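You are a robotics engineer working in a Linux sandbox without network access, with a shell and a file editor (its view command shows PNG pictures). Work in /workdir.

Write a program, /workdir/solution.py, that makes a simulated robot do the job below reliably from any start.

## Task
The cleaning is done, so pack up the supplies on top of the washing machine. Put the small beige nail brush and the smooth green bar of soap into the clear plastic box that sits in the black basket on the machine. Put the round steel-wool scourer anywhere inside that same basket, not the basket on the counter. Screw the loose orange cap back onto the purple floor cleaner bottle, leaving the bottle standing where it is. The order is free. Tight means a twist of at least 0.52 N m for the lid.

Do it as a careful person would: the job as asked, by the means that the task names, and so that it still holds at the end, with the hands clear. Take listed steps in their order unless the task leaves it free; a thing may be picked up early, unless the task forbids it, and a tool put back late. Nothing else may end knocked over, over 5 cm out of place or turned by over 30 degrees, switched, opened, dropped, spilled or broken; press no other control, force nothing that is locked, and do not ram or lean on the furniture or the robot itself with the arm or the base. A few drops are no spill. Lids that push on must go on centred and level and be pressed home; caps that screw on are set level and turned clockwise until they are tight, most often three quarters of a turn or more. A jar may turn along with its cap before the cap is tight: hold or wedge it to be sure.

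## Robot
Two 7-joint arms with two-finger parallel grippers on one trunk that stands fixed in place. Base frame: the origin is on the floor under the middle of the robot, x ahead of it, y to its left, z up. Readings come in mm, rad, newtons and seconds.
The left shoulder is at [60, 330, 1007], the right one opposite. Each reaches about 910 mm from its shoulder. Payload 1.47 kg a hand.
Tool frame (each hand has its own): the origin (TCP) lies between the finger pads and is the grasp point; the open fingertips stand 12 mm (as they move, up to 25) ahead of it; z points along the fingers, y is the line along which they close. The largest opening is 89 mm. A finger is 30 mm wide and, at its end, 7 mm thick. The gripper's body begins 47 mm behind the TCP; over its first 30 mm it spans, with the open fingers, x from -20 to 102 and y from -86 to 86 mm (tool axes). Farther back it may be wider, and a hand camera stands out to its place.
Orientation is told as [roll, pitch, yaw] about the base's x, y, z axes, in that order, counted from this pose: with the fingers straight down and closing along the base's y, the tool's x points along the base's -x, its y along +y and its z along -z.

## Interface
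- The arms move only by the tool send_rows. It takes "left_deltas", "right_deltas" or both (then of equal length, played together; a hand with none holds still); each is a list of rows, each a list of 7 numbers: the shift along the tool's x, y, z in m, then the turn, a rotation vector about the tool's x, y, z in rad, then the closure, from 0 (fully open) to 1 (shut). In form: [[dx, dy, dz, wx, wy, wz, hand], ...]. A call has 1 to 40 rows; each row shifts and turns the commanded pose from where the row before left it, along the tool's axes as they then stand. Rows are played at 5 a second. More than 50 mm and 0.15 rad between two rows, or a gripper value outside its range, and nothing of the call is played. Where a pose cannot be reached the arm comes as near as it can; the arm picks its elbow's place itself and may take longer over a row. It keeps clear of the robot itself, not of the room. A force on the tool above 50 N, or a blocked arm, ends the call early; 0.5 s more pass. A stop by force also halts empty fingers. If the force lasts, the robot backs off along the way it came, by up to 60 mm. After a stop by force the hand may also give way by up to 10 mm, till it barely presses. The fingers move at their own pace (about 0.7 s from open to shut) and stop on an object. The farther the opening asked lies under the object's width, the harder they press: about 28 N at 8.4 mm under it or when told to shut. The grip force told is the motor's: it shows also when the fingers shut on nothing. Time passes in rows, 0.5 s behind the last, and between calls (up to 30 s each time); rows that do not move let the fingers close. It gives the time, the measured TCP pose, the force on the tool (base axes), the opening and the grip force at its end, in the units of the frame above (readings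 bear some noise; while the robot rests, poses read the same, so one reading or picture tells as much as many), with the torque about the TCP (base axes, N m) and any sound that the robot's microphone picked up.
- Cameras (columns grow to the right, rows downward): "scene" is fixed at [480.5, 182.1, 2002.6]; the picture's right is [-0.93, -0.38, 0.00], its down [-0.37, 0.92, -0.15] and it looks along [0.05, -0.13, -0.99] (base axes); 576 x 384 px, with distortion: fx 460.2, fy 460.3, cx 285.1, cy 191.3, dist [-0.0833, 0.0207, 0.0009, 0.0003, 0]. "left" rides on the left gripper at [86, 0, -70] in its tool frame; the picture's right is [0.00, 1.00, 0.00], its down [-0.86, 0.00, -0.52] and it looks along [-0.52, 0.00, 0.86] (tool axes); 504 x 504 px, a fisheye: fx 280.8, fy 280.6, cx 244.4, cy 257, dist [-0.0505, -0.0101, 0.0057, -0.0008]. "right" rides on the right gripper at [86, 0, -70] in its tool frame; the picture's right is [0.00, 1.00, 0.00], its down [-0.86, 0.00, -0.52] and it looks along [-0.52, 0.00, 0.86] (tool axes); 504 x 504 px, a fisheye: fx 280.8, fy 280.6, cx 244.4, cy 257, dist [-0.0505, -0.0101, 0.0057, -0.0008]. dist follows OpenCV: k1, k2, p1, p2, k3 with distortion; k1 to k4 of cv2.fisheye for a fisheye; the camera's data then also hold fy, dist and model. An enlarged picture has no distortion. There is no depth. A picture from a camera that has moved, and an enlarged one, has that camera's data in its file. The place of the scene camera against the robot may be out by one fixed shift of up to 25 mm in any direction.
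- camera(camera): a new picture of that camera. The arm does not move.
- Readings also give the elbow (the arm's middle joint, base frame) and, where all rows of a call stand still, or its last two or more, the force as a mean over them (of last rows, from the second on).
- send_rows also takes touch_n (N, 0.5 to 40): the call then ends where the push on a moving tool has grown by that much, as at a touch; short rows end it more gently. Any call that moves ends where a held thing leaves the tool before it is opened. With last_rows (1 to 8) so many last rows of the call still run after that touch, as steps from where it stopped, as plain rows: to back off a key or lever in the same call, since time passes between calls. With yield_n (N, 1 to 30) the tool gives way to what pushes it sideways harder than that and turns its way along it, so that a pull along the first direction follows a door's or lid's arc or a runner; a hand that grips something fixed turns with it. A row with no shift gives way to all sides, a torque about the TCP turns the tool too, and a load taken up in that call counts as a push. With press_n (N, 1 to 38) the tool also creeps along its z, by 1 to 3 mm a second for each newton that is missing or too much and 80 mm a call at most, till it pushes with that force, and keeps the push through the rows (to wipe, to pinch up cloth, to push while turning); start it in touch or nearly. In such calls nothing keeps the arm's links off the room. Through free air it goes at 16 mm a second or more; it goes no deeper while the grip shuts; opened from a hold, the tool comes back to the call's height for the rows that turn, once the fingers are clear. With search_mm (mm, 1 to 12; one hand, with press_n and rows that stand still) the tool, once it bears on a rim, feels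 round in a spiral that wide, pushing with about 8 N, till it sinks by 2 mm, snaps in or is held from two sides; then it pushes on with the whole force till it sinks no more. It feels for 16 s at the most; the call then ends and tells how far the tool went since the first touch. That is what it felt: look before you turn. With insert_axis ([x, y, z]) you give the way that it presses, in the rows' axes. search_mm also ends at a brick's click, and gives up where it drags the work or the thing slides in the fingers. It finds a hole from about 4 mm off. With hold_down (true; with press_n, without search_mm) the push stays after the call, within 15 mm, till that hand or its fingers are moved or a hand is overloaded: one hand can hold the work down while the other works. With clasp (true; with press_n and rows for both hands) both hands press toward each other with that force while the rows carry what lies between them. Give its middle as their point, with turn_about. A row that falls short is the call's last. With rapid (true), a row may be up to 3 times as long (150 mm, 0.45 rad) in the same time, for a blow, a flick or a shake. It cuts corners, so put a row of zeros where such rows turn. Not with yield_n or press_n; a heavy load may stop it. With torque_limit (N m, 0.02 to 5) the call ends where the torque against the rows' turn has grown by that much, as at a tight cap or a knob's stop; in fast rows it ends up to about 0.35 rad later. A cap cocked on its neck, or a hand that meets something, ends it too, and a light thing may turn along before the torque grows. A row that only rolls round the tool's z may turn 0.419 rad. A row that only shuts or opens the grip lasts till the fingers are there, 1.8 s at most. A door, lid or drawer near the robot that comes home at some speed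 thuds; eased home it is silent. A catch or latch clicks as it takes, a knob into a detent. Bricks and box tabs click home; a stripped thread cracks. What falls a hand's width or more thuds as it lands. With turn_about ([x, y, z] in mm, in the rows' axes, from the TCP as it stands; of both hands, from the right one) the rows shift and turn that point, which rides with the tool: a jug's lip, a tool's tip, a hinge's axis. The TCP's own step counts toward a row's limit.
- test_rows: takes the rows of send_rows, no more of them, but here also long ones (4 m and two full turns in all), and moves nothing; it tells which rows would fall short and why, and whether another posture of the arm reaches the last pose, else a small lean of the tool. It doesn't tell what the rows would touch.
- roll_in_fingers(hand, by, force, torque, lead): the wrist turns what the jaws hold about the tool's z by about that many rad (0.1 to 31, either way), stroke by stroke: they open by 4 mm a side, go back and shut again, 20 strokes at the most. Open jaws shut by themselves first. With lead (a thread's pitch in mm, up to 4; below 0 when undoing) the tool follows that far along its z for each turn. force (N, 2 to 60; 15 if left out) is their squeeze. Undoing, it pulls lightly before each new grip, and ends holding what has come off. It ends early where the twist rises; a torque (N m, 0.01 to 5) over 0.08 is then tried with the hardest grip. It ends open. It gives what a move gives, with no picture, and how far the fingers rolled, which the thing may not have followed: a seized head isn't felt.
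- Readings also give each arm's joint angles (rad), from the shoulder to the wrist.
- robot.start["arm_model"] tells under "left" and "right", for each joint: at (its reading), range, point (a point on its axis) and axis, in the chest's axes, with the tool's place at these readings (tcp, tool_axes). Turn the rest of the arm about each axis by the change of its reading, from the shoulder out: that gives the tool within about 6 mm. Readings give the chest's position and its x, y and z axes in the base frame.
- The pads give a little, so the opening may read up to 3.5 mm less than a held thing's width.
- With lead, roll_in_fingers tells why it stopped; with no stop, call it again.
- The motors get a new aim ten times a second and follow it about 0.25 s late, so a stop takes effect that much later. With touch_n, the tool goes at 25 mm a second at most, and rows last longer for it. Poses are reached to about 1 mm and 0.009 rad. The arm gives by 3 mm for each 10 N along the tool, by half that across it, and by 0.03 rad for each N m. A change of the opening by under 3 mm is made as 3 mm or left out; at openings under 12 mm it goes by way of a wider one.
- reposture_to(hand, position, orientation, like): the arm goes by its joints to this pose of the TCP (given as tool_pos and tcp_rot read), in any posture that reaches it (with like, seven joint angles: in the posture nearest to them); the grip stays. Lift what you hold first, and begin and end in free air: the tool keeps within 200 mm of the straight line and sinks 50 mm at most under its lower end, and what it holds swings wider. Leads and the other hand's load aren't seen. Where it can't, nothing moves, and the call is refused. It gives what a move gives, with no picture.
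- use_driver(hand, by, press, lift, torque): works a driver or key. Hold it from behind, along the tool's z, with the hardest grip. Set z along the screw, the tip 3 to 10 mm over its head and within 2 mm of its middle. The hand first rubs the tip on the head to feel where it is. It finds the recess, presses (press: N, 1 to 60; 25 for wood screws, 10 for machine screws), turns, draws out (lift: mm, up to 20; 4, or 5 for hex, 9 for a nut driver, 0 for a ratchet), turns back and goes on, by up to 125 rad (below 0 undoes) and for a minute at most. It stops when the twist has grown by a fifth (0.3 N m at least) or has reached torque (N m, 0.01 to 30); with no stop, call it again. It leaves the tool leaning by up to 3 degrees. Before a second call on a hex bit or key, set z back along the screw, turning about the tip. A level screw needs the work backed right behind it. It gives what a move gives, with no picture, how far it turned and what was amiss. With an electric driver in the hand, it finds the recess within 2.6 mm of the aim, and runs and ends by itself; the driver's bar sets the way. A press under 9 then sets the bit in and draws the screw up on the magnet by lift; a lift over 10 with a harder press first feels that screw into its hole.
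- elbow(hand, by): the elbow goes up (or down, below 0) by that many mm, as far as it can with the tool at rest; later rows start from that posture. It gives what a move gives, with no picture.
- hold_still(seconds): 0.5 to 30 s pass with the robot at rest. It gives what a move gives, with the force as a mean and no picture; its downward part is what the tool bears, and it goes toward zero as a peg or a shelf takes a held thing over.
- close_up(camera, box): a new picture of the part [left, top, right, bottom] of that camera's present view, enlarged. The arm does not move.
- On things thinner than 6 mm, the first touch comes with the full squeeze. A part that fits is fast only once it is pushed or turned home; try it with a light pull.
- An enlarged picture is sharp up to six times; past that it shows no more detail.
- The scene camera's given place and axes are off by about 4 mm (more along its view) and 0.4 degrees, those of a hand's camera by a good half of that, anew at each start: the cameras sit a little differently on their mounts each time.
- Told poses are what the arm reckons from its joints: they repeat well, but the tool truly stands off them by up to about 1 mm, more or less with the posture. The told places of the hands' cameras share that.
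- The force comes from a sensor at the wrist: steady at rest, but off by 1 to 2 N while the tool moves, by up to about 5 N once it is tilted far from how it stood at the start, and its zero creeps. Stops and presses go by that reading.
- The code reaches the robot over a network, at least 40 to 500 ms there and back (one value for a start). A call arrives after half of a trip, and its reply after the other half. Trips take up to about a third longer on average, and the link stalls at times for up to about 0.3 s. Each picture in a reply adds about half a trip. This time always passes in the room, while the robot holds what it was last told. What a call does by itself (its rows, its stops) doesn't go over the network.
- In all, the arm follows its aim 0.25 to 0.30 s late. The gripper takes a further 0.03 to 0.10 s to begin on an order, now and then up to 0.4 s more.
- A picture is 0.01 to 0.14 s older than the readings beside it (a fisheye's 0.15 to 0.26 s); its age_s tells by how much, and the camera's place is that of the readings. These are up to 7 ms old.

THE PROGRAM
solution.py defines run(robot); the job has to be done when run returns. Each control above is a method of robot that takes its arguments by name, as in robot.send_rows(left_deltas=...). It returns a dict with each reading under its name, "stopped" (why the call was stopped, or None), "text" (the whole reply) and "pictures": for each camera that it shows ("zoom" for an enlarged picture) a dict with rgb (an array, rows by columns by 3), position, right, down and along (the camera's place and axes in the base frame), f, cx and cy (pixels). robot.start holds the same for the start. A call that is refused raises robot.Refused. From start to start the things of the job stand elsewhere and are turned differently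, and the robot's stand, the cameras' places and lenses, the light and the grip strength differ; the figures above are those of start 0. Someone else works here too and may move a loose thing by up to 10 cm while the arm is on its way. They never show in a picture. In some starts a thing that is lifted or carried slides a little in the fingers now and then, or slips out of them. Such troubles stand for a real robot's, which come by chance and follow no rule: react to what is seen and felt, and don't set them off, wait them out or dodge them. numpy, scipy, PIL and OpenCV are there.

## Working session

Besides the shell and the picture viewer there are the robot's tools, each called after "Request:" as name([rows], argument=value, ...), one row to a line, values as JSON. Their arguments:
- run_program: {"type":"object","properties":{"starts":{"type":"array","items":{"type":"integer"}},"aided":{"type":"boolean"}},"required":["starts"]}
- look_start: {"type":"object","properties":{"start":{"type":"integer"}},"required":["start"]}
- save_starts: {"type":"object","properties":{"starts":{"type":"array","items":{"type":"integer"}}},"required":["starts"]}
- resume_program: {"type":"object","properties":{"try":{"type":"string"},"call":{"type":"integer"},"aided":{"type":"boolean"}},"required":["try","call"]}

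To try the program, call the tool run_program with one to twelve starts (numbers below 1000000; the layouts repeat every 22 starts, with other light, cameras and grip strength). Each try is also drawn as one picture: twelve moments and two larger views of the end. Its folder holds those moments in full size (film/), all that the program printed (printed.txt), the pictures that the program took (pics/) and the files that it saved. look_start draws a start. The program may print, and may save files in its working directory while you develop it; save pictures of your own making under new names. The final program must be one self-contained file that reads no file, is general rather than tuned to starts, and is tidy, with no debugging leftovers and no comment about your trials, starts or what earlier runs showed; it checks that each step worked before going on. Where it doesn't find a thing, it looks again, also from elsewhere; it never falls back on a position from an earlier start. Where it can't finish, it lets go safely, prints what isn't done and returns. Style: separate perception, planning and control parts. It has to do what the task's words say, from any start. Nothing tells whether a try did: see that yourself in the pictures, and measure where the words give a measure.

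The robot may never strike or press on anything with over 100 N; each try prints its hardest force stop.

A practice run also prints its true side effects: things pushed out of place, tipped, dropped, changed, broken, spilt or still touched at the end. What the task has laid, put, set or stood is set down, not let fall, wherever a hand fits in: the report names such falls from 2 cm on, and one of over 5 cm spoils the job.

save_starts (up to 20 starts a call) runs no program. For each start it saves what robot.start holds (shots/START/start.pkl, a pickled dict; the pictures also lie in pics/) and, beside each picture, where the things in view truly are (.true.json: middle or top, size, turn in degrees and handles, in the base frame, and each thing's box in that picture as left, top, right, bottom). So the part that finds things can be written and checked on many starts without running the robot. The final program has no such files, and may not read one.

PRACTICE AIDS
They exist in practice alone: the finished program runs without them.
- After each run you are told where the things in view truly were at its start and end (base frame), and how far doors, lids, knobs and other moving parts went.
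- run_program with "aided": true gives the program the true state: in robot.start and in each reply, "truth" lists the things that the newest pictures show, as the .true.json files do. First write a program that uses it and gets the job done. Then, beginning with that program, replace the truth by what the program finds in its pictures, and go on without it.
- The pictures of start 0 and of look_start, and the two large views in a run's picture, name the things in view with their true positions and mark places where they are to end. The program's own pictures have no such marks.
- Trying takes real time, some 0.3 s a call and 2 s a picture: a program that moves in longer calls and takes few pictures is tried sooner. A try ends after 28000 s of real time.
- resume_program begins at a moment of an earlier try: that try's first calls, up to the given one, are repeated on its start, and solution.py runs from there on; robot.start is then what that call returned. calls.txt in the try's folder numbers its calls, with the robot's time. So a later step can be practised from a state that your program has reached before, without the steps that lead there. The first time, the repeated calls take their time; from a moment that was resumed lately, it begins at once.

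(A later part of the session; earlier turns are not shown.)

```bash
cd /workdir && cat src/e1_kinematics.py src/e2_world.py
```

```text
# ======================================================================================
# Planning: the robot's body
# ======================================================================================

OPEN_WIDTH = 88.8
RELEASE_PLAY = 6.0      # how much wider than a thing the fingers open to let it go
JOINT_MARGIN = 0.12     # the arm swings its elbow about once a joint nears its stop
LEAST_ELBOW_BEND = 0.68

# Balls that cover the right arm (the left is its mirror image): the number of joints that move
# the ball, its place from the shoulder with all joints at zero, and its radius.
ARM_BALLS = np.array([
    (0, 0, 0, -210, 63), (0, 0, 0, -130, 55), (1, 0, 0, -60, 50), (1, 0, 0, 0, 50), (1, 0, 45, 0, 50),
    (2, 0, 95, 0, 50), (2, 0, 95, 60, 44), (2, 0, 90, 120, 44), (2, 0, 45, 140, 46), (2, 0, 0, 165, 46),
    (3, 10, 0, 230, 46), (3, 52, 0, 293, 48), (3, 52, -40, 293, 48),
    (4, 52, -85, 293, 45), (4, 15, -88, 335, 40), (4, -20, -80, 385, 40), (4, -25, -40, 405, 40), (4, -25, 0, 425, 42),
    (5, -25, 0, 475, 42), (5, -25, -35, 500, 40), (5, -25, -75, 530, 34), (5, -25, -82, 580, 34), (5, -25, -68, 635, 44),
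    (6, -25, -20, 635, 42), (6, -25, 20, 635, 44), (6, -62, 5, 635, 44), (6, -101, 0, 630, 42), (6, -101, 0, 680, 40)], float)

# Balls that cover the gripper's body, the box on its back and its camera, in the tool frame.
HAND_BALLS = np.array(
    [(0, y, -66, 21) for y in (-32, -11, 11, 32)] + [(0, y, -88, 30) for y in (-23, 0, 23)]
    + [(0, y, -116, 37) for y in (-14, 14)] + [(0, 0, z, 39) for z in (-145, -168, -190)]
    + [(-47, y, z, 10) for y in (-9, 9) for z in (-85, -104)]
    + [(50, 0, -112, 8), (68, 0, -99, 9), (93, 0, -80, 20)], float)
CAMERA_IN_TOOL, CAMERA_SIGHT = np.array([86.0, 0.0, -70.0]), np.array([-0.52, 0.0, 0.86])


def tip_reach(width):
    """How far the fingertips stand ahead of the TCP at this opening; they swing on links."""
    return np.sqrt(57.7 ** 2 - (width / 2 - 8) ** 2) - 32.2


def hand_balls(width):
    """Balls that cover a gripper at this opening, in the tool frame; the fingers' come first."""
    behind = np.r_[2.5:40:6.0, 44:80:5.0]
    outward = np.interp(behind, (0, 7, 9, 40, 46, 60, 76), (7, 7, 13, 13, 17, 31, 45)) - 2.5
    fingers = [(x, side * (width / 2 + out), tip_reach(width) - back, 2.5)
               for back, out in zip(behind, outward) for x in (-12.5, 0, 12.5) for side in (-1, 1)]
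    return np.vstack([fingers, HAND_BALLS])


class Arm:
    """One arm's kinematics. Postures are arrays of seven joint angles, with any leading axes."""

    def __init__(self, start, hand):
        model = start["arm_model"][hand]
        chest_axes, chest = np.array(start["chest axes"]), np.array(start["chest position"])
        self.hand, self.side = hand, 1.0 if hand == "right" else -1.0
        self.limits = np.array(model["range"]) + (JOINT_MARGIN, -JOINT_MARGIN)
        self.limits[3, 0] = LEAST_ELBOW_BEND
        self.points = np.array(model["point"]) @ chest_axes + chest
        self.axes = unit(np.array(model["axis"]) @ chest_axes)
        self.tcp = np.array(model["tcp"]) @ chest_axes + chest
        self.tool_frame = Rotation.from_matrix((np.array(model["tool_axes"]) @ chest_axes).T).as_matrix()
        self.tcp, self.tool_frame, self.points, self.axes = self.chain(-np.array(model["at"]))
        self.shoulder = self.points[0]
        self.ball_link = ARM_BALLS[:, 0].astype(int)
        self.ball_home = self.shoulder + ARM_BALLS[:, 1:4] * (1, self.side, 1)

    def links(self, q):
        """Rotation and shift of each link, from the fixed base out to the hand."""
        spin = [np.broadcast_to(np.eye(3), q.shape[:-1] + (3, 3))]
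        shift = [np.zeros(q.shape[:-1] + (3,))]
        for joint in range(7):
            spin.append(spin[-1] @ turn(self.axes[joint], q[..., joint]))
            shift.append(shift[-1] + (spin[-2] - spin[-1]) @ self.points[joint])
        return np.stack(spin, -3), np.stack(shift, -2)

    def chain(self, q):
        """TCP, tool orientation, and a point on and the direction of each joint's axis."""
        spin, shift = self.links(q)
        points = np.einsum("...kij,kj->...ki", spin[..., :7, :, :], self.points) + shift[..., :7, :]
        axes = np.einsum("...kij,kj->...ki", spin[..., :7, :, :], self.axes)
        return spin[..., 7, :, :] @ self.tcp + shift[..., 7, :], spin[..., 7, :, :] @ self.tool_frame, points, axes

    def tool(self, q):
        return self.chain(q)[:2]

    def balls(self, q):
        """Centres of the balls that cover the arm up to its wrist."""
        spin, shift = self.links(q)
        return np.einsum("...kij,kj->...ki", spin[..., self.ball_link, :, :], self.ball_home) + shift[..., self.ball_link, :]

    def cover(self, q, gripper):
        """Balls (centre, radius) that cover the arm in one posture, and the gripper's balls on it."""
        gripper = coarse(gripper)
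        centres = np.vstack([self.balls(q), carried(gripper, *self.tool(q))])
        return np.column_stack([centres, np.r_[ARM_BALLS[:, 4], gripper[:, 3]]])

    def follow(self, q, position, axes, steps=4, hold_swivel=False):
        """Least joint motion from postures q (n, 7) to tool poses, as the arm itself follows rows."""
        q = q.copy()
        for step in range(steps + 1):
            tcp, frame, points, directions = self.chain(q)
            error = np.hstack([(position - tcp) / 300, rotation_between(frame, axes)])
            if step == steps:
                break
            jacobian = np.concatenate([np.cross(directions, tcp[:, None] - points) / 300, directions], 2)
            if hold_swivel:
                jacobian[:, 2] = 0
            gram = np.swapaxes(jacobian, 1, 2) @ jacobian + 1e-4 * np.eye(6)
            change = (jacobian @ np.linalg.solve(gram, error[..., None]))[..., 0]
            q += change / np.maximum(1, np.abs(change).max(1, keepdims=True) / 0.5)
        return q, np.abs(error).max(1) < 2e-3

    def allowed(self, q):
        return np.all((q > self.limits[:, 0]) & (q < self.limits[:, 1]), -1)

    def postures(self, position, axes, swivels=(0.0, -0.4, 0.4), wrists=((0.0, 1.4),)):
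        """Elbow-up postures that reach the given tool poses: (index of the pose, posture) as two arrays."""
        options = np.array([(swivel, *wrist) for swivel in swivels for wrist in wrists])
        index = np.repeat(np.arange(len(position)), len(options))
        options = np.tile(options, (len(position), 1))
        wrist = (position - 247 * axes[..., 2] - self.shoulder)[index]
        near = np.linalg.norm(wrist, axis=1) < 730
        index, options, wrist = index[near], options[near], wrist[near]
        if not len(index):
            return index, np.zeros((0, 7))
        q = np.zeros((len(index), 7))
        q[:, 0] = self.side * np.arctan2(wrist[:, 1], wrist[:, 0]) - 0.7 * options[:, 0]
        q[:, 1], q[:, 3] = 0.3, 1.4
        q[:, [2, 4, 5]] = options
        _, frame, _, directions = self.chain(q)
        wanted = axes[index][..., 0]
        q[:, 6] = np.arctan2((np.cross(frame[..., 0], wanted) * directions[:, 6]).sum(1), (frame[..., 0] * wanted).sum(1))
        q, reached = self.follow(q, position[index], axes[index], steps=14, hold_swivel=True)
        q = wrap(q)
        good = reached & self.allowed(q)
        return index[good], q[good]

    def trace(self, q, stops, step=22.0):
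        """Postures (n, samples, 7) along straight tool paths through stops, and which paths the arm can follow."""
        position, axes = self.tool(q)
        path, good = [q], np.ones(len(q), bool)
        for end, end_axes in stops:
            spin = rotation_between(axes, end_axes)
            count = int(np.ceil(max(np.linalg.norm(end - position, axis=-1).max() / step,
                                    np.linalg.norm(spin, axis=-1).max() / 0.15, 1)))
            for share in np.arange(1, count + 1) / count:
                q, reached = self.follow(q, position + share * (end - position),
                                         Rotation.from_rotvec(share * spin).as_matrix() @ axes, steps=3)
                good &= reached & self.allowed(q)
                path.append(q)
            position, axes = end, end_axes
        return np.stack(path, 1), good


# ======================================================================================
# Planning: obstacles and free moves
# ======================================================================================

ARM_MARGIN = 14.0       # always kept round the arm's links
HAND_MARGIN = 30.0      # kept round the hand and its load on moves through free air


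@dataclass
class World:
    """What is known of the scene."""
    machine: Place
    box: Place = None
    basket: Place = None     # its v axis points to the side where the cloth hangs
    bottle: Place = None
    things: dict = field(default_factory=dict)

    def in_basket(self, points):
        return outline_distance(*self.basket.local(points), *BASKET_RIM_HALF, BASKET_CORNER) < 0

    def in_box(self, points):
        return outline_distance(*self.box.local(points), *BOX_FLOOR_HALF, BOX_CORNER) < 0

    def support_z(self, points):
        """The height of what a thing would lie on here."""
        return BOX_FLOOR_Z if self.basket and self.in_basket(points) else TOP_Z

    def things_under(self, z):
        """The things that something set down at this height would lie on top of."""
        return [name for name, place in self.things.items() if place.z + SHAPES[name].height < z + 6]

    def move_box(self, box):
        """Take a new place for the box; the basket goes with it, and so does what lies in it if it has clearly moved."""
        def along(place):
            return place_of(*moved_with((place.point(0, 0, 0), turn(Z, place.yaw)), self.box, box), place.z)

        if apart(self.box, box) > 12:
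            self.things.update({name: along(place) for name, place in self.things.items() if self.in_basket(place.xy)})
        self.basket, self.box = along(self.basket), box

    def room_gap(self, points):
        """Distance from the walls, the counter beside the machine and the robot's camera mast."""
        u, v = self.machine.local(points)
        walls = np.minimum(MACHINE_HALF[0] + BACK_GAP - u, MACHINE_HALF[1] + SIDE_GAP - v)
        counter = np.maximum(np.maximum(v + MACHINE_HALF[1] + COUNTER_GAP, -MACHINE_HALF[0] - u), points[..., 2] - COUNTER_Z)
        return np.minimum(np.minimum(walls, counter), np.hypot(points[..., 0] + 150, points[..., 1]) - 60)

    def top_gap(self, points):
        """Distance from the machine; while the tall things on it are not found, it counts as that much higher."""
        height = TOP_Z if self.bottle and self.basket else NECK_Z
        return np.maximum(outline_distance(*self.machine.local(points), *MACHINE_HALF, 30.0), points[..., 2] - height)

    def basket_gap(self, points):
        u, v = self.basket.local(points)
        z = points[..., 2]
        wall = tub_wall_gap(u, v, z, BASKET_FLOOR_Z, BASKET_RIM_Z, BASKET_FLOOR_HALF, BASKET_RIM_HALF, BASKET_CORNER) - 4
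        wall -= CLOTH_BULGE * ((v > 0) & (np.abs(u) < CLOTH_HALF_LENGTH))
        handle_middle = (BASKET_HANDLE_REACH + BASKET_RIM_HALF[0]) / 2
        handles = np.maximum(outline_distance(np.abs(u) - handle_middle, v, BASKET_HANDLE_REACH - handle_middle, 62, 10),
                             np.abs(z - BASKET_RIM_Z + 8) - 10)
        return np.minimum(wall, handles)

    def box_gap(self, points):
        u, v = self.box.local(points)
        floor_half = np.add(BOX_FLOOR_HALF, 2)
        return tub_wall_gap(u, v, points[..., 2], BOX_FLOOR_Z, BOX_RIM_Z, floor_half, BOX_RIM_HALF, BOX_CORNER) - 2

    def bottle_gap(self, points):
        u, v = self.bottle.local(points)
        height = points[..., 2] - TOP_Z
        half_u, half_v = (np.interp(height, BOTTLE_PROFILE[:, 0], BOTTLE_PROFILE[:, k]) for k in (1, 2))
        return above_or_beside(outline_distance(u, v, half_u, half_v, 0.9 * half_v), points[..., 2] - NECK_Z - 6)

    def thing_gap(self, name, points):
        place, shape = self.things[name], SHAPES[name]
        beside = outline_distance(*place.local(points), shape.length / 2, shape.width / 2, shape.corner)
        return above_or_beside(beside, points[..., 2] - place.z - shape.height)

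    def gap(self, points, ignore=()):
        """Distance of points from the nearest obstacle that is not named in ignore."""
        gap = self.room_gap(points)
        if "top" not in ignore:
            gap = np.minimum(gap, self.top_gap(points))
        low = points[..., 2] < NECK_Z + 120
        near, gaps = points[low], [gap[low]]
        for name, measure in (("basket", self.basket_gap), ("box", self.box_gap), ("bottle", self.bottle_gap)):
            if getattr(self, name) is not None and name not in ignore:
                gaps.append(measure(near))
        gaps += [self.thing_gap(name, near) for name in self.things if name not in ignore]
        gap[low] = np.min(gaps, 0)
        return gap


def above_or_beside(beside, above):
    return np.hypot(np.maximum(beside, 0), np.maximum(above, 0)) + np.minimum(np.maximum(beside, above), 0)


def tub_wall_gap(u, v, z, floor_z, rim_z, floor_half, rim_half, corner):
    """Distance from the middle of the flaring wall of an open tub."""
    half_u, half_v = (np.interp(z, (floor_z, rim_z), (floor_half[k], rim_half[k])) for k in (0, 1))
    return np.hypot(outline_distance(u, v, half_u, half_v, corner), np.maximum(z - rim_z, 0))


def carried(balls, position, axes):
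    """Base-frame centres of tool-frame balls at the given tool poses."""
    return position[..., None, :] + balls[:, :3] @ np.swapaxes(axes, -1, -2)


def ball_gap(centres, radii, other_centres, other_radii):
    """Least distance between two sets of balls."""
    squared = ((centres ** 2).sum(-1)[..., :, None] + (other_centres ** 2).sum(-1)[..., None, :]
               - 2 * centres @ np.swapaxes(other_centres, -1, -2))
    return (np.sqrt(np.maximum(squared, 0)) - radii[:, None] - other_radii).min((-1, -2))


def coarse(balls):
    """Fewer and larger balls for checks of the robot against itself."""
    small = balls[balls[:, 3] < 8][::7] + (0, 0, 0, 9)
    return np.vstack([small, balls[balls[:, 3] >= 8]])


class Space:
    """The free space of one arm, with the other arm standing still where its balls are given."""

    def __init__(self, world, arm, other_balls=None):
        self.world, self.arm, self.other = world, arm, other_balls

    def hand_gap(self, position, axes, balls, ignore=()):
        """Clearance of what rides on the tool (balls in the tool frame) from the scene."""
        return (self.world.gap(carried(balls, position, axes), ignore) - balls[:, 3]).min(-1)

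    def arm_gap(self, q, balls):
        """Clearance of the links from the scene, and of links and hand from the robot itself, less ARM_MARGIN."""
        link, radii = self.arm.ball_link, ARM_BALLS[:, 4]
        links, balls = self.arm.balls(q), coarse(balls)
        hand = carried(balls, *self.arm.tool(q))
        moving, inner, outer = link > 1, link < 3, link > 5
        gap = (self.world.gap(links[..., moving, :]) - radii[moving]).min(-1)
        gap = np.minimum(gap, ball_gap(hand, balls[:, 3], links[..., link < 6, :], radii[link < 6]) + 8)
        gap = np.minimum(gap, ball_gap(links[..., outer, :], radii[outer], links[..., inner, :], radii[inner]))
        own, own_radii = np.concatenate([links[..., moving, :], hand], -2), np.r_[radii[moving], balls[:, 3]]
        if self.other is not None:
            gap = np.minimum(gap, ball_gap(own, own_radii, self.other[:, :3], self.other[:, 3]))
        return gap - ARM_MARGIN


class Router:
    """Finds straight joint moves through free air from one posture to another."""

    def __init__(self, space, start, goal, balls, over_machine):
        self.space, self.balls, self.over_machine = space, balls, over_machine
        self.ends = np.array([start, goal])
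        self.end_slack = self.slack(self.ends)

    def slack(self, q):
        """Room to spare for the hand, for the links, and before a load would hang beyond the machine's edge."""
        position, axes = self.space.arm.tool(q)
        inside = -outline_distance(*self.space.world.machine.local(position), *MACHINE_HALF, 30.0)
        return np.stack([self.space.hand_gap(position, axes, self.balls) - HAND_MARGIN, self.space.arm_gap(q, self.balls) - 6,
                         inside - 30 if self.over_machine else np.zeros(len(q))], -1)

    def clear(self, q):
        """Which postures are free; next to an end that is itself tight, less room will do."""
        least = self.end_slack[:, None] + 25 * joint_distance(self.ends[:, None], q)[..., None]
        return np.all(self.slack(q) >= np.minimum(least.min(0), 0) - 3, -1)

    def line(self, a, b):
        return np.linspace(a, b, int(np.ceil(np.abs(b - a) @ (700, 700, 450, 500, 280, 280, 110) / 22)) + 2)

    def free(self, a, b):
        q = self.line(a, b)
        return bool(self.clear(q[::6]).all() and self.clear(q).all())

    def route(self):
        """The postures to go through after the start, or None."""
        start, goal = self.ends
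        if self.free(start, goal):
            return self.legs([start, goal])
        ways = [self.shortened(way) for way in itertools.islice(self.ways(), 12)]
        return self.legs(min(ways, key=lambda way: joint_distance(way[:-1], way[1:]).sum())) if ways else None

    def ways(self, attempts=300):
        """Grow a tree of free moves from each end, and yield a way whenever the trees meet."""
        start, goal = self.ends
        random = np.random.default_rng(0)
        trees = [[[start]], [[goal]]]       # each node is the way to it from its tree's root
        for attempt in range(attempts):
            tree, other = trees[attempt % 2], trees[1 - attempt % 2]
            target = start + random.uniform(-0.1, 1.1, 7) * (goal - start) + random.normal(size=7) * (0.3, 0.3, 0.2, 0.4, 0.3, 0.3, 0.4)
            target = np.clip(target, *self.space.arm.limits.T)
            way = min(tree, key=lambda way: joint_distance(way[-1], target))
            q = self.line(way[-1], target)[:50]
            steps = np.argmin(np.r_[self.clear(q), False]) * 3 // 4
            if steps >= 2:
                way = way + [q[steps]]
                tree.append(way)
                link = min(other, key=lambda link: joint_distance(link[-1], way[-1]))
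                if self.free(way[-1], link[-1]):
                    yield link + way[::-1] if attempt % 2 else way + link[::-1]

    def shortened(self, way):
        """The same way without the postures that can be left out."""
        kept = [0]
        while kept[-1] < len(way) - 1:
            at = kept[-1]
            kept.append(next(k for k in range(len(way) - 1, at, -1) if k == at + 1 or self.free(way[at], way[k])))
        return np.array(way)[kept]

    def legs(self, way):
        """The way's postures after the first, with more put in where the tool would bow or dip more than the arm allows."""
        postures = []
        for a, b in zip(way[:-1], way[1:]):
            tool = self.space.arm.tool(np.linspace(a, b, 12))[0]
            bow = np.linalg.norm(tool - np.linspace(tool[0], tool[-1], 12), axis=1).max()
            dip = tool[[0, -1], 2].min() - tool[:, 2].min()
            postures += self.legs([a, (a + b) / 2, b]) if bow > 130 or dip > 30 else [b]
        return postures


def joint_distance(a, b):
    return np.linalg.norm((b - a) * (1.5, 1.5, 1.0, 1.2, 0.8, 0.8, 0.3), axis=-1)
```

```bash
cd /workdir && cat src/e3_carry.py src/e4_bottle.py
```

```text
# ======================================================================================
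# Planning: taking things and setting them down
# ======================================================================================

PITCHES = np.radians((0, 10, -10, 20, -20, 30, 40))
ROLLS = np.radians((0, 7, -7, 14, -14, 21, -21))
WRIST_BEHIND_TCP, WRIST_REACH = 247.0, 728.0
ENTRY_GAP = 16.0        # room round the hand where a free move ends
WAYS_OUT = ((0, 0), (25, 0.1), (50, 0.2), (20, 0.3), (80, 0.1))     # how far a rising hand draws back and leans


@dataclass(eq=False)
class Reach:
    """A way in to a tool pose: the posture to start from in free air, and the straight legs from there."""
    entry: np.ndarray
    stops: list
    final: np.ndarray
    cost: float = 0.0
    opening: float = OPEN_WIDTH     # of the empty hand on those legs


@dataclass
class Grip:
    """How a thing sits in the fingers: the middle of its underside and its axes, in the tool frame."""
    name: str
    foot: np.ndarray
    axes: np.ndarray

    @classmethod
    def planned(cls, name, pitch):
        """Across the thing's width, with the fingertips a little over what it lies on."""
        shape, tool = SHAPES[name], tool_axes(0.0, pitch)
        height = shape.tip_height + tip_reach(shape.width) * np.cos(pitch) + 12 * abs(np.sin(pitch))
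        tcp = shape.grip_height * Z - tool[:, 2] * (height - shape.grip_height) / np.cos(pitch)
        return cls(name, -tool.T @ tcp, tool.T)

    @property
    def middle(self):
        return self.foot + self.axes[:, 2] * SHAPES[self.name].height / 2

    def thing_pose(self, position, axes):
        """Where the thing's underside and its axes are when the tool is at this pose."""
        return position + axes @ self.foot, axes @ self.axes

    def tool_poses(self, foot, axes):
        """Where the tool is when the thing's underside is at foot and its axes are as given."""
        tool = axes @ self.axes.T
        return foot - tool @ self.foot, tool

    def load(self):
        """Balls that cover the thing's sides, in the tool frame."""
        shape, radius = SHAPES[self.name], 3.0
        rim, _ = outline(shape.length / 2 - radius, shape.width / 2 - radius, shape.corner - radius, 11.0)
        centres = np.vstack([np.column_stack([rim, np.full(len(rim), z)]) for z in (radius, shape.height - radius)])
        return np.column_stack([self.foot + centres @ self.axes.T, np.full(len(centres), radius)])

    def balls(self, extra_opening=0.0):
        """Balls that cover the gripper with its load."""
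        return np.vstack([hand_balls(min(SHAPES[self.name].width + extra_opening, OPEN_WIDTH)), self.load()])


def crowding(gap):
    """The cost of passing an obstacle this closely."""
    return 6 / (np.maximum(gap, -2) + 3)


def reaches_from_above(space, position, axes, cost, balls, in_basket, least_gap, ignore, now, tries=24):
    """Ways down to the cheapest of the given tool poses, the last leg of them straight down."""
    arm, ignore = space.arm, ("top", *ignore)
    rise, heights = (66.0, (172.0,)) if in_basket else (50.0, (105.0, 180.0))
    keep = np.linalg.norm(position + rise * Z - WRIST_BEHIND_TCP * axes[..., 2] - arm.shoulder, axis=1) < WRIST_REACH
    position, axes, cost = position[keep], axes[keep], cost[keep]
    # bulky parts are kept farther from obstacles than the fingers and their load
    padded = balls + np.outer(balls[:, 3] > 7, (0, 0, 0, 4))
    gap = space.hand_gap(position, axes, padded, ignore)
    order = np.argsort(cost + crowding(gap))
    order = order[gap[order] > least_gap]
    reaches = []
    for first in range(0, min(len(order), 12 * tries), tries):
        chosen = order[first:first + tries]
        index, q = arm.postures(position[chosen], axes[chosen])
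        index = chosen[index]
        for (retreat, lean), height in itertools.product(WAYS_OUT, heights):
            if not len(index):
                break
            homeward = unit((arm.shoulder - position[index]) * (1, 1, 0))
            stops = [(position[index] + rise * Z, axes[index]),
                     (position[index] + height * Z + retreat * homeward,
                      Rotation.from_rotvec(lean * np.cross(Z, homeward)).as_matrix() @ axes[index])]
            path, good = arm.trace(q, stops)
            hand, links = np.full((2, len(q)), -np.inf)
            gaps = space.hand_gap(*arm.tool(path[good]), padded, ignore)
            hand[good] = np.minimum(gaps.min(1), gaps[:, -1] - ENTRY_GAP)
            good &= hand > least_gap
            links[good] = space.arm_gap(path[good][:, [0, *range(path.shape[1] - 1, 0, -2)]], balls).min(1)
            good &= links > 0
            total = cost[index] + crowding(hand) + crowding(links + 8) + lean + 0.3 * np.abs(q[:, 2])
            total += 0.06 / (path[..., 3].min(1) - LEAST_ELBOW_BEND + 0.1)
            if now is not None:
                total += 0.5 * joint_distance(now, path[:, -1])
            reaches += [Reach(path[k, -1], [(stops[0][0][k], axes[index[k]]), (position[index[k]], axes[index[k]])], q[k], total[k])
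                        for k in np.flatnonzero(good)]
            index, q = index[~good], q[~good]
        if len(reaches) >= 3:
            break
    return sorted(reaches, key=lambda reach: reach.cost)


def poses_over(grip, spots):
    """Tool poses, and their costs, with the gripped thing on the spots (x, y, z, yaw, cost): either way round and rolled a little."""
    flips, rolls = np.array(list(itertools.product((0, np.pi), ROLLS))).T
    spots, flips, rolls = np.repeat(spots, len(rolls), 0), np.tile(flips, len(spots)), np.tile(rolls, len(spots))
    foot = spots[:, :3] + np.outer(0.4 * SHAPES[grip.name].width * np.abs(np.sin(rolls)), Z)
    position, axes = grip.tool_poses(foot, turn(Z, spots[:, 3] + flips) @ turn(X, rolls))
    return position, axes, spots[:, 4] + 9 * rolls ** 2 + 1.2 * np.abs(rolls)


def plan_picks(space, grip, now=None):
    """Ways to take a thing with this grip, best first."""
    place, shape = space.world.things[grip.name], SHAPES[grip.name]
    yaws = np.arange(12) * np.pi / 12 if shape.round else [place.yaw]
    position, axes, cost = poses_over(grip, np.array([(place.x, place.y, place.z, yaw, 0) for yaw in yaws]))
    for opening in np.minimum(shape.width + np.array([28, 16, 8]), OPEN_WIDTH):
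        balls = hand_balls(opening)
        clear = (carried(balls, position, axes)[..., 2] - balls[:, 3]).min(1) > place.z + 2
        reaches = reaches_from_above(space, position[clear], axes[clear], 2 * cost[clear], balls,
                                     space.world.in_basket(place.xy), 1.0, [grip.name], now)
        if reaches:
            return [replace(reach, opening=opening) for reach in reaches]
    return []


def plan_placings(space, grip, spots, now=None):
    """Ways to set the held thing down on one of the spots, best first."""
    if not len(spots):
        return []
    reaches = reaches_from_above(space, *poses_over(grip, spots), grip.balls(RELEASE_PLAY), space.world.in_basket(spots[0, :2]),
                                 -1.0, [grip.name, *space.world.things_under(spots[0, 2])], now)
    return [replace(reach, opening=SHAPES[grip.name].width + RELEASE_PLAY) for reach in reaches]


def can_follow(space, reach, now, stops, balls, ignore):
    """Whether corrected stops are near enough to those of a reach, and the arm gets through them freely from where it is."""
    (planned, planned_axes), (position, axes) = reach.stops[-1], stops[-1]
    if np.linalg.norm(position - planned) > 20 or np.linalg.norm(rotation_between(planned_axes, axes)) > 0.25:
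        return False
    (path,), (good,) = space.arm.trace(now[None], stops)
    return good and space.hand_gap(*space.arm.tool(path), balls, ("top", *ignore)).min() > -2 and space.arm_gap(path, balls).min() > -6


def plan_grip(space, name, spots):
    """The grip with which one arm best takes a thing and sets it down on one of the spots, or None."""
    options = []
    for pitch in PITCHES:
        grip = Grip.planned(name, pitch)
        picks = plan_picks(space, grip)
        placings = picks and plan_placings(space, grip, spots)
        if placings:
            options.append((picks[0].cost + placings[0].cost + 0.6 * abs(pitch), grip))
    return min(options, key=lambda option: option[0])[1] if options else None


def footprint_gaps(world, name, spots, ignore=()):
    """Clearance of a thing, were it lying on each of the spots."""
    load = Grip(name, np.zeros(3), np.eye(3)).load()
    return (world.gap(carried(load, spots[:, :3], turn(Z, spots[:, 3])), ("top", name, *ignore)) - load[:, 3]).min(-1)


def spot_grid(frame, us, vs, yaws, z):
    """Spots (x, y, z, yaw, cost) on a grid in a place's frame, and their coordinates in that frame."""
    u, v, yaw = np.array(list(itertools.product(us, vs, yaws))).T
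    return np.column_stack([frame.point(u, v, z), frame.yaw + yaw, np.zeros(len(u))]), u, v, yaw


def best_spots(spots, gap, least_gap, count):
    order = np.argsort(spots[:, 4] + crowding(gap))
    return spots[order[gap[order] > least_gap][:count]]


def box_spots(world, name, leave_room):
    """Spots on the box's floor; the first thing to go in keeps to one end."""
    spots, u, _, yaw = spot_grid(world.box, np.arange(-52, 53, 4), (-4, 0, 4), np.radians(np.arange(0, 180, 15)), BOX_FLOOR_Z)
    gap = footprint_gaps(world, name, spots)
    if leave_room:
        shape = SHAPES[name]
        extent = shape.corner + np.abs([np.cos(yaw), np.sin(yaw)]).T @ (shape.length / 2 - shape.corner, shape.width / 2 - shape.corner)
        spots[:, 4] = 0.06 * np.maximum(14 + extent - np.abs(u), 0)
        gap[np.abs(u) < extent] = -np.inf
    return best_spots(spots, gap, 0.5, 90)


def packing_spots(world, name):
    """Where a thing is to go. The room beside the box is too narrow for the scourer, so it is laid on what the box holds."""
    packed = [other for other in ("soap", "brush") if other != name and other in world.things and world.in_box(world.things[other].xy)]
    if name != "scourer" or not packed:
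        return box_spots(world, name, name != "scourer" and not packed)
    spots, *_ = spot_grid(world.box, np.arange(-30, 31, 5), (0,), np.radians(np.arange(0, 180, 15)), BOX_FLOOR_Z + 32)
    spots[:, 4] = 0.03 * np.abs(np.linalg.norm(spots[:, :2] - world.things[packed[0]].xy, axis=1) - 15)
    return spots


def relay_spots(world, name, shoulders):
    """Free spots on the machine's lid, those that are nearest to both shoulders first."""
    spots, *_ = spot_grid(world.machine, np.arange(-85, 120, 25), np.arange(-190, 200, 25), np.radians(np.arange(0, 180, 30)), TOP_Z)
    spots[:, 4] = np.max([np.linalg.norm(spots[:, :2] - shoulder[:2], axis=1) for shoulder in shoulders], 0) / 120
    gap = footprint_gaps(world, name, spots)
    u, v = world.machine.local(spots[:, :2])
    on_handle = outline_distance(u - LID_HANDLE[0], v - LID_HANDLE[1], *LID_HANDLE[2:4], 5.0) < SHAPES[name].length / 2 + 8
    gap[on_handle | world.in_basket(spots[:, :2])] = -np.inf
    return best_spots(spots, gap / 12, 2.5, 60)


def airy_reaches(space, position, axes):
    """Postures for those of the given tool poses that leave an open hand plenty of room, in their order."""
    _, q = space.arm.postures(position, axes, (0.0,))
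    balls = hand_balls(OPEN_WIDTH)
    if len(q):
        q = q[(space.hand_gap(*space.arm.tool(q), balls) > 55) & (space.arm_gap(q, balls) > 4)]
    return [Reach(posture, [], posture) for posture in q]


def plan_rests(space):
    """Ways to hold the hand high up beside its shoulder, out of the other arm's way and the scene camera's."""
    bearings = -space.arm.side * np.radians((60, 45, 30, 15, 0, -10, -20, -30))
    position = Place(*space.arm.shoulder[:2]).point(270 * np.cos(bearings), 270 * np.sin(bearings), 1290.0)
    return airy_reaches(space, position, tool_axes(bearings + np.pi))


def plan_lookouts(space, point, now):
    """Ways to aim the hand's camera at a point from high above, the nearest first."""
    axes = tool_axes(np.arange(8) * np.pi / 4)
    reaches = airy_reaches(space, point - axes @ (CAMERA_IN_TOOL + 480 * CAMERA_SIGHT), axes)
    return sorted(reaches, key=lambda reach: joint_distance(now, reach.entry))


# ======================================================================================
# Planning: one hand holds the bottle while the other screws the cap on
# ======================================================================================

SIDE_WRISTS = ((0.0, 1.4), (0.0, -0.6), (1.5, 1.0), (-1.5, 1.0), (2.6, 0.8), (-2.6, 0.8))
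HOLD_OPENING, SCREWING_OPENING = 84.0, 58.0
CAP_HOVER, CAP_SINK = 38.0, 17.0    # the cap's edge over the neck while the hand looks, and under it once it is seated
SCREWING_Z = NECK_Z + 12            # height of the TCP
STROKE = 1.8                        # how far the wrist rolls for each new grip on the cap


def plan_bottle_holds(space):
    """Ways to take the bottle by its flat sides, best first."""
    bottle, arm = space.world.bottle, space.arm
    side, skew, dip, camera_up, height = np.array(list(itertools.product(
        (0, np.pi), np.radians((0, 11, -11)), np.radians((0, 15, 30, 45)), (0, 1), (110, 135, 155)))).T
    axes = np.where(camera_up[:, None, None] > 0, tool_axes(bottle.yaw + side + skew + np.pi, np.pi / 2 - dip),
                    tool_axes(bottle.yaw + side + skew, dip - np.pi / 2))
    position = bottle.point(0, 0, TOP_Z + height) - (14 + 30 * np.sin(dip) ** 2)[:, None] * unit(axes[..., 2] * (1, 1, 0))
    balls = hand_balls(HOLD_OPENING)
    fits = np.flatnonzero((space.hand_gap(position, axes, balls, ["bottle"]) > 8) & (space.hand_gap(position, axes, balls) > 1))
    index, q = arm.postures(position[fits], axes[fits], (0.0, -0.6, 0.6), SIDE_WRISTS)
    first = np.unique(np.round(q * 8), axis=0, return_index=True)[1]
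    first = first[space.arm_gap(q[first], balls) > 0] if len(q) else first
    index, q = fits[index[first]], q[first]
    cost = 0.6 * dip[index] + 4 * np.abs(skew[index]) + 0.3 * np.abs(q[:, 2]) + 0.01 * np.abs(height[index] - 130)
    reaches = []
    for back, up in ((80, 0), (55, 60), (20, 125)):
        if not len(q):
            break
        position_in, axes_in = position[index], axes[index]
        path, good = arm.trace(q, [(position_in - back * axes_in[..., 2] + up * Z, axes_in)], step=30.0)
        tools = arm.tool(path)
        gap = np.minimum(space.hand_gap(*tools, balls, ["bottle"]).min(1) - 8, space.arm_gap(path[:, ::-2], balls).min(1))
        good &= (gap > 0) & (space.hand_gap(*tools, balls).min(1) > 1)
        total = cost + crowding(gap) + 0.003 * up + 0.15 / (np.abs(path[..., 5]).min(1) + 0.05)
        reaches += [Reach(path[k, -1], [(position_in[k], axes_in[k])], q[k], total[k], HOLD_OPENING) for k in np.flatnonzero(good)]
        index, q, cost = index[~good], q[~good], cost[~good]
    return sorted(reaches, key=lambda reach: reach.cost)


def plan_screwings(space, grip):
    """Ways to hold the cap over the bottle's neck, each with the balls that the arm sweeps to seat it and screw it on."""
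    arm, bottle = space.arm, space.world.bottle
    yaws = np.arange(12) * np.pi / 6
    position, axes = grip.tool_poses(bottle.point(0, 0, NECK_Z + CAP_HOVER), turn(Z, yaws))
    index, q = arm.postures(position, axes, (0.0, -0.5, 0.5, -1.0, 1.0))
    keep = np.abs(q[:, 6]) + STROKE / 2 + 0.2 < arm.limits[6, 1]
    index, q = index[keep], q[keep]
    if not len(q):
        return []
    seated = position[index] - (CAP_HOVER + CAP_SINK) * Z
    path, good = arm.trace(q, [(seated, axes[index]), (bottle.point(0, 0, SCREWING_Z), tool_axes(yaws[index]))], step=40.0)
    halves, free = zip(*(arm.trace(path[:, -1], [(bottle.point(0, 0, SCREWING_Z), tool_axes(yaws[index] + way * STROKE / 2))])
                         for way in (-1, 1)))
    balls, screwings = hand_balls(SCREWING_OPENING), []
    for k in np.flatnonzero(good & np.all(free, 0)):
        strokes = np.vstack([half[k, ::-2] for half in halves])
        swept = np.vstack([path[k, ::2], strokes])
        gap = min(space.arm_gap(swept, balls).min(), space.hand_gap(*arm.tool(swept), balls, ["bottle"]).min() - 8)
        if gap > 0:
            cover = np.vstack([arm.cover(p, balls) for p in (q[k], path[k, 2], halves[0][k, -1], halves[1][k, -1])]
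                              + [arm.cover(p, balls)[len(ARM_BALLS):] for p in strokes])
            cost = crowding(gap) + 0.3 * abs(q[k, 2]) + 0.05 * abs(q[k, 6])
            screwings.append((Reach(q[k], [], path[k, -1], cost, SCREWING_OPENING), cover))
    return screwings


def plan_capping(world, grip, screwing_arm, holding_arm):
    """Pairs of ways for the screwing and the holding arm that keep clear of each other, best first."""
    holds = plan_bottle_holds(Space(world, holding_arm))[:250]
    if not holds:
        return []
    balls = hand_balls(HOLD_OPENING)
    covers = np.array([np.vstack([holding_arm.cover(q, balls) for q in (hold.entry, hold.final)]) for hold in holds])
    hold_costs, pairs = np.array([hold.cost for hold in holds]), []
    for screwing, cover in plan_screwings(Space(world, screwing_arm), grip):
        gap = ball_gap(covers[..., :3], covers[0, :, 3], cover[:, :3], cover[:, 3]) - ARM_MARGIN
        cost = screwing.cost + hold_costs + crowding(gap)
        pairs += [(cost[k], screwing, holds[k]) for k in np.flatnonzero(gap > 0)]
    return sorted(pairs, key=lambda pair: pair[0])


def plan_cap_grip(world, screwing_arm, holding_arm):
    """The most upright grip with which one arm takes the cap easily and can then screw it on, or None."""
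    options = []
    for pitch in PITCHES:
        grip = Grip.planned("cap", pitch)
        options += [(pick.cost + 2 * abs(pitch), grip) for pick in plan_picks(Space(world, screwing_arm), grip)[:1]]
    options.sort(key=lambda option: option[0])
    return next((grip for _, grip in options[:3] if plan_capping(world, grip, screwing_arm, holding_arm)), None)
```

```bash
cd /workdir && cat src/f1_control.py src/f2_skills.py
```

```text
# ======================================================================================
# Control: the robot's calls
# ======================================================================================

class Body:
    """The robot's controls, with its latest readings. A call that is stopped when no stop was looked for is a trouble."""

    def __init__(self, robot):
        self.robot = robot
        self.readings = dict(robot.start)
        self.arms = {hand: Arm(robot.start, hand) for hand in HANDS}
        self.closure = dict.fromkeys(HANDS, 0.0)

    def call(self, control, may_stop=False, **arguments):
        try:
            reply = getattr(self.robot, control)(**arguments)
        except self.robot.Refused as refusal:
            raise Refusal(f"{control} was refused: {refusal}") from None
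        self.readings.update(reply)
        if reply["stopped"] and not may_stop:
            raise Trouble(reply["stopped"])
        return reply

    def pose(self, hand):
        axes = Rotation.from_euler("xyz", self.readings[f"{hand}_tcp_rot"]).as_matrix() @ FINGERS_DOWN
        return np.array(self.readings[f"{hand}_tool_pos"], float), axes

    def joints(self, hand):
        return np.array(self.readings[f"{hand}_joint angles"], float)

    def width(self, hand):
        return float(self.readings[f"{hand}_gripper_width"])

    def squeezes(self, hand):
        return self.readings[f"{hand}_finger_force"] > 3

    def torque(self, hand):
        """The twist in N m with which something holds back a clockwise turn of the tool, seen from above."""
        return float(self.readings[f"{hand}_ft_torque"][2])

    def balls(self, hand):
        """Balls (centre, radius) that cover one arm and its gripper as they stand."""
        return self.arms[hand].cover(self.joints(hand), hand_balls(self.width(hand)))

    def send(self, hand, rows, **options):
        """Play rows; tells whether they were cut short."""
        for first in range(0, len(rows), 40):
            batch = [[float(value) for value in row] for row in rows[first:first + 40]]
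            if self.call("send_rows", **{f"{hand}_deltas": batch}, **options)["stopped"]:
                return True
        return False

    def glide(self, hand, stops, step=12.0, turn_step=0.08, **options):
        """Move the tool in straight lines through the given poses."""
        position, axes = self.pose(hand)
        rows = []
        for end, end_axes in stops:
            spin = axes.T @ rotation_between(axes, end_axes)
            count = int(np.ceil(max(np.linalg.norm(end - position) / step, np.linalg.norm(spin) / turn_step, 1)))
            for _ in range(count):
                rows.append([*(axes.T @ (end - position) / count / 1000), *(spin / count), self.closure[hand]])
                axes = axes @ Rotation.from_rotvec(spin / count).as_matrix()
            position = end
        return self.send(hand, rows, **options)

    def feel(self, hand, position, axes, step=3.0):
        """Move gently toward a pose till the tool touches something; gives how far short of the pose it is then."""
        touched = self.glide(hand, [(position, axes)], step, may_stop=True, touch_n=3)
        return float(np.linalg.norm(self.pose(hand)[0] - position)) if touched else 0.0

    def press_down(self, hand, **options):
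        down = self.pose(hand)[1].T @ -Z
        self.send(hand, [[0, 0, 0, 0, 0, 0, self.closure[hand]]] * 5, may_stop=True, press_n=8, insert_axis=down.tolist(), **options)

    def set_opening(self, hand, *widths, rise=0.0):
        """Go through the given openings, rising by so much on the way."""
        step = self.pose(hand)[1].T @ Z * rise / len(widths) / 1000
        closures = np.clip(1 - np.array(widths) / OPEN_WIDTH, 0, 1)
        self.closure[hand] = closures[-1]
        self.send(hand, [[*step, 0, 0, 0, closure] for closure in closures] + [[0, 0, 0, 0, 0, 0, closures[-1]]])

    def repose(self, hand, q, in_halves=True):
        """Go to a posture by the joints, if need be in two halves; tells whether the robot would."""
        position, axes = self.arms[hand].tool(q)
        try:
            self.call("reposture_to", hand=hand, position=position.tolist(), orientation=roll_pitch_yaw(axes), like=q.tolist())
        except Refusal:
            return in_halves and all(self.repose(hand, goal, False) for goal in ((self.joints(hand) + q) / 2, q))
        return True

    def roll(self, hand, angle, step, lead=0.0, **options):
        """Roll the downward tool clockwise, sinking by lead for each turn; gives how far it has rolled."""
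        before, count = self.pose(hand)[1], int(np.ceil(abs(angle) / step))
        share = angle / count
        self.send(hand, [[0, 0, lead * share / (2000 * np.pi), 0, 0, share, self.closure[hand]]] * count, **options)
        return -float(rotation_between(before, self.pose(hand)[1])[2])


# ======================================================================================
# Control: the hands' skills
# ======================================================================================

LOOKS = 4               # how often a way in is planned anew because a look shows a change
SQUEEZE = 12.0          # how far under a thing's width the opening is asked
BOTTLE_THICKNESS = 60.0
THREAD_PITCH, MOST_STROKES = 3.0, 8
# Twists in N m: over the first the cap binds, the second is aimed at, and the third will do where the fingers slip.
BINDING_TWIST, FULL_TWIST, LEAST_TWIST = 0.2, 0.75, 0.57
GRIP_STIFFNESS = 2.2    # N m for each rad by which the fingers wind up on a cap that stands still


class Hands:
    """What the arms can do. It knows what each hand holds, and the way out for a hand that has gone in among the things."""

    def __init__(self, body, eyes):
        self.body, self.eyes, self.world = body, eyes, eyes.world
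        self.grips, self.exits = {}, {}
        self.resting = set()

    def space(self, hand):
        return Space(self.world, self.body.arms[hand], self.body.balls(OTHER[hand]))

    def travel(self, hand, reaches):
        """Go through free air to the entry of the first reach that there is a way to, and give that reach."""
        body, grip, space = self.body, self.grips.get(hand), self.space(hand)
        if reaches and not grip and reaches[0].opening < body.width(hand) - 3:
            body.set_opening(hand, reaches[0].opening)
        balls = grip.balls() if grip else hand_balls(body.width(hand))
        free = (reach for reach in reaches
                if space.arm_gap(reach.entry, balls) > -4 and space.hand_gap(*space.arm.tool(reach.entry), balls) > 3)
        for reach in itertools.islice(free, 8):
            route = Router(space, body.joints(hand), reach.entry, balls, over_machine=bool(grip)).route()
            if route:
                self.resting.discard(hand)
                if all(body.repose(hand, q) for q in route):
                    return reach
        raise Trouble(f"the {hand} arm finds no way")

    def rest(self, hand):
        if hand not in self.resting:
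            self.travel(hand, plan_rests(self.space(hand)))
            self.resting.add(hand)

    def enter(self, hand, reach, aim, ignore):
        """Follow a reach up to its last leg; before each leg aim() looks and corrects its stops. Gives the last stop, or None."""
        entry = self.body.pose(hand)
        self.exits[hand] = (reach.opening, [entry])
        for leg in range(len(reach.stops)):
            stops = aim()
            balls = self.grips[hand].balls(RELEASE_PLAY) if hand in self.grips else hand_balls(reach.opening)
            if not can_follow(self.space(hand), reach, self.body.joints(hand), stops, balls, ignore):
                self.withdraw(hand)
                return None
            if hand not in self.grips and abs(self.body.width(hand) - reach.opening) > 3:
                self.body.set_opening(hand, reach.opening)
            self.exits[hand] = (reach.opening, stops[-2::-1] + [entry])
            self.body.glide(hand, stops[:-1])
        return stops[-1]

    def withdraw(self, hand):
        """Come out the way the hand went in; a hand that is not to carry anything lets go first."""
        if hand in self.exits:
            opening, way = self.exits[hand]
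            if hand not in self.grips:
                self.body.set_opening(hand, *np.linspace(self.body.width(hand), opening, 4)[1:])
            height = self.body.pose(hand)[0][2]
            self.body.glide(hand, [stop for stop in way[:-1] if stop[0][2] > height] + way[-1:])
            del self.exits[hand]

    def recover(self):
        """After a trouble: note what has been lost, and get the hands out from among the things, the last one in first."""
        self.body.call("hold_still", may_stop=True, seconds=1.0)
        self.grips = {hand: grip for hand, grip in self.grips.items() if self.body.squeezes(hand)}
        for hand in list(self.exits)[::-1]:
            self.withdraw(hand)

    def require_load(self, hand):
        if not self.body.squeezes(hand):
            raise Trouble(f"the {self.grips[hand].name} has slipped out of the fingers")

    def pick(self, hand, grip):
        name, body, world = grip.name, self.body, self.world

        def aim():
            if name in self.eyes.missing([name] + ["bottle"] * (apart(planned, world.bottle) < 250), [hand]):
                del world.things[name]
                raise Trouble(f"the {name} is no longer there")
            return [moved_with(stop, planned, world.things[name]) for stop in reach.stops]

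        for _ in range(LOOKS):
            planned = world.things[name]
            reach = self.travel(hand, plan_picks(self.space(hand), grip, body.joints(hand)))
            if goal := self.enter(hand, reach, aim, [name]):
                break
        else:
            raise Trouble(f"there is no room to take the {name}")
        short = body.feel(hand, *goal, step=5.0)
        if short > 11:
            raise Trouble(f"the fingers met something on their way down to the {name}")
        if short:
            body.glide(hand, [(goal[0] + (short + 2) * Z, goal[1])])
        width = SHAPES[name].width
        if name == "scourer":
            # it bulges in the grip: rising meanwhile keeps it from pressing on a button beneath
            body.set_opening(hand, width + 2)
            body.set_opening(hand, 68, 60, 52, 44, rise=6.0)
        else:
            body.set_opening(hand, width - SQUEEZE)
        if not body.squeezes(hand) or body.width(hand) > width + 6:
            raise Trouble(f"the fingers did not get hold of the {name}")
        self.grips[hand] = grip
        del world.things[name]
        self.withdraw(hand)
        self.require_load(hand)

    def place(self, hand, find_spots):
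        """Set the held thing down on one of the spots that find_spots(world, name) gives."""
        name, body, world, camera = self.grips[hand].name, self.body, self.world, self.eyes.cameras[hand]

        def aim():
            self.require_load(hand)
            camera.look()
            self.grips[hand] = self.eyes.check_grip(hand, self.grips[hand])
            if world.in_basket(spots[0, :2]) and not self.eyes.find(camera, "box"):
                raise Trouble("the box is no longer there")
            return [self.grips[hand].tool_poses(*moved_with(grip.thing_pose(*stop), box, world.box)) for stop in reach.stops]

        for _ in range(LOOKS):
            grip, box, spots = self.grips[hand], world.box, find_spots(world, name)
            reach = self.travel(hand, plan_placings(self.space(hand), grip, spots, body.joints(hand)))
            if goal := self.enter(hand, reach, aim, world.things_under(spots[0, 2])):
                break
        else:
            raise Trouble(f"there is no room to set the {name} down")
        short = body.feel(hand, goal[0] - 36 * Z, goal[1]) - 36
        self.require_load(hand)
        if short > 14:
            raise Trouble(f"the {name} met something on its way down")
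        world.things[name] = place_of(*self.grips.pop(hand).thing_pose(*body.pose(hand)), spots[0, 2])
        self.withdraw(hand)

    def hold_bottle(self, hand):
        """Bring a hand over the bottle's neck, and let the other one take hold of the bottle."""
        holder, body, world = OTHER[hand], self.body, self.world

        def aim():
            self.eyes.check_bottle()
            return [moved_with(stop, planned, world.bottle) for stop in hold.stops]

        for _ in range(LOOKS):
            self.rest(holder)
            planned = world.bottle
            pairs = plan_capping(world, self.grips.get(hand, Grip.planned("cap", 0.0)), body.arms[hand], body.arms[holder])
            hover = self.travel(hand, list(dict.fromkeys(screwing for _, screwing, _ in pairs)))
            if self.eyes.missing(["bottle"], [hand, "scene", holder]):
                raise Trouble("the bottle is no longer there")
            if apart(planned, world.bottle) < 10 and abs(twist(planned, world.bottle)) < 0.2:
                hold = self.travel(holder, [hold for _, screwing, hold in pairs if screwing is hover])
                if goal := self.enter(holder, hold, aim, []):
                    break
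        else:
            raise Trouble("there is no room to hold the bottle")
        if body.feel(holder, *goal, step=5.0) > 15:
            raise Trouble("the fingers met something on their way to the bottle")
        body.set_opening(holder, BOTTLE_THICKNESS + 8)
        body.set_opening(holder, BOTTLE_THICKNESS - 10)
        if not body.squeezes(holder) or abs(body.width(holder) - BOTTLE_THICKNESS) > 8:
            raise Trouble("the fingers did not get hold of the bottle")
        self.exits[hand] = (hover.opening, [body.pose(hand)])

    def seat_cap(self, hand):
        """Set the held cap level on the neck, let it go there, and bring the fingers upright round it."""
        body, (opening, (hover,)) = self.body, self.exits[hand]

        def seated():
            self.require_load(hand)
            return grip.thing_pose(*body.pose(hand))[0][2] < NECK_Z - CAP_SINK / 2

        for _ in range(3):
            self.require_load(hand)
            self.eyes.cameras[hand].look()
            grip = self.grips[hand] = self.eyes.check_grip(hand, self.grips[hand])
            x, y, _ = self.eyes.mouth(hand)
            yaw = place_of(*grip.thing_pose(*body.pose(hand)), NECK_Z).yaw
            position, axes = grip.tool_poses(np.array([x, y, NECK_Z + 8]), turn(Z, yaw))
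            body.glide(hand, [(position + 20 * Z, axes), (position, axes)])
            self.exits[hand] = (opening, [(position + 20 * Z, axes), hover])
            body.feel(hand, position - (CAP_SINK + 16) * Z, axes)
            for search in ({}, {"search_mm": 5}):
                if not seated():
                    body.press_down(hand, **search)
            if seated():
                break
            body.glide(hand, self.exits[hand][1])
        else:
            raise Trouble("the cap does not go onto the neck")
        x, y, _ = self.grips.pop(hand).thing_pose(*body.pose(hand))[0]
        body.set_opening(hand, opening)
        body.glide(hand, [(np.array([x, y, SCREWING_Z]), tool_axes(yaw))], step=4.0)

    def surround_cap(self, hand):
        """Bring the open fingers down round a cap that already sits on the neck."""
        body, cap = self.body, self.eyes.cap_on_neck(hand)
        if cap is None:
            raise Trouble("the cap is no longer on the bottle")
        axes = body.pose(hand)[1]
        body.set_opening(hand, SCREWING_OPENING)
        body.glide(hand, [(cap.point(0, 0, SCREWING_Z + 40), axes)])
        if body.feel(hand, cap.point(0, 0, SCREWING_Z), axes) > 3:
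            raise Trouble("the fingers met something on their way round the cap")

    def wind(self, hand, idle):
        """Turn the gripped cap through one stroke, gently once it binds; gives how far it ran free and the greatest twist."""
        body, turned, free, greatest = self.body, 0.0, STROKE, 0.0
        for _ in range(12):
            twist = body.torque(hand) - idle
            greatest = max(greatest, twist)
            if twist > BINDING_TWIST:
                free = min(free, turned)
            if twist > FULL_TWIST or turned > STROKE - 0.08:
                break
            if twist > BINDING_TWIST:
                turned += body.roll(hand, min((FULL_TWIST + 0.1 - twist) / GRIP_STIFFNESS, STROKE - turned), 0.04)
            else:
                turned += body.roll(hand, STROKE - turned, 0.12, THREAD_PITCH, may_stop=True, torque_limit=BINDING_TWIST + 0.05)
        return free, greatest

    def tighten_cap(self, hand, newly_seated):
        """Turn the cap, grip after grip, till it is tight; one that binds as soon as it is seated is cocked, and is taken off."""
        body, (position, axes), slips = self.body, self.body.pose(hand), 0
        self.exits[hand] = (SCREWING_OPENING, [(position + (CAP_HOVER + CAP_SINK) * Z, axes)])
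        start = turn(Z, STROKE / 2) @ axes
        for stroke in range(MOST_STROKES):
            body.glide(hand, [(np.r_[position[:2], body.pose(hand)[0][2]], start)], turn_step=0.14)
            idle = body.torque(hand)
            body.set_opening(hand, 0.0)
            if abs(body.width(hand) - SHAPES["cap"].width) > 3.5:
                raise Trouble("the fingers did not get hold of the cap on the bottle")
            free, twist = self.wind(hand, idle)
            if newly_seated and stroke == 0 and free < STROKE - 0.5 and twist > 2 * BINDING_TWIST:
                body.glide(hand, [(position, start)])
                self.grips[hand] = Grip.planned("cap", 0.0)
                raise Trouble("the cap sits cocked on the neck")
            body.set_opening(hand, SCREWING_OPENING)
            slips += twist > LEAST_TWIST
            if twist > FULL_TWIST or slips > 1:
                body.glide(hand, [(body.pose(hand)[0], axes)], turn_step=0.14)
                return twist
        raise Trouble("the cap does not get tight")
```

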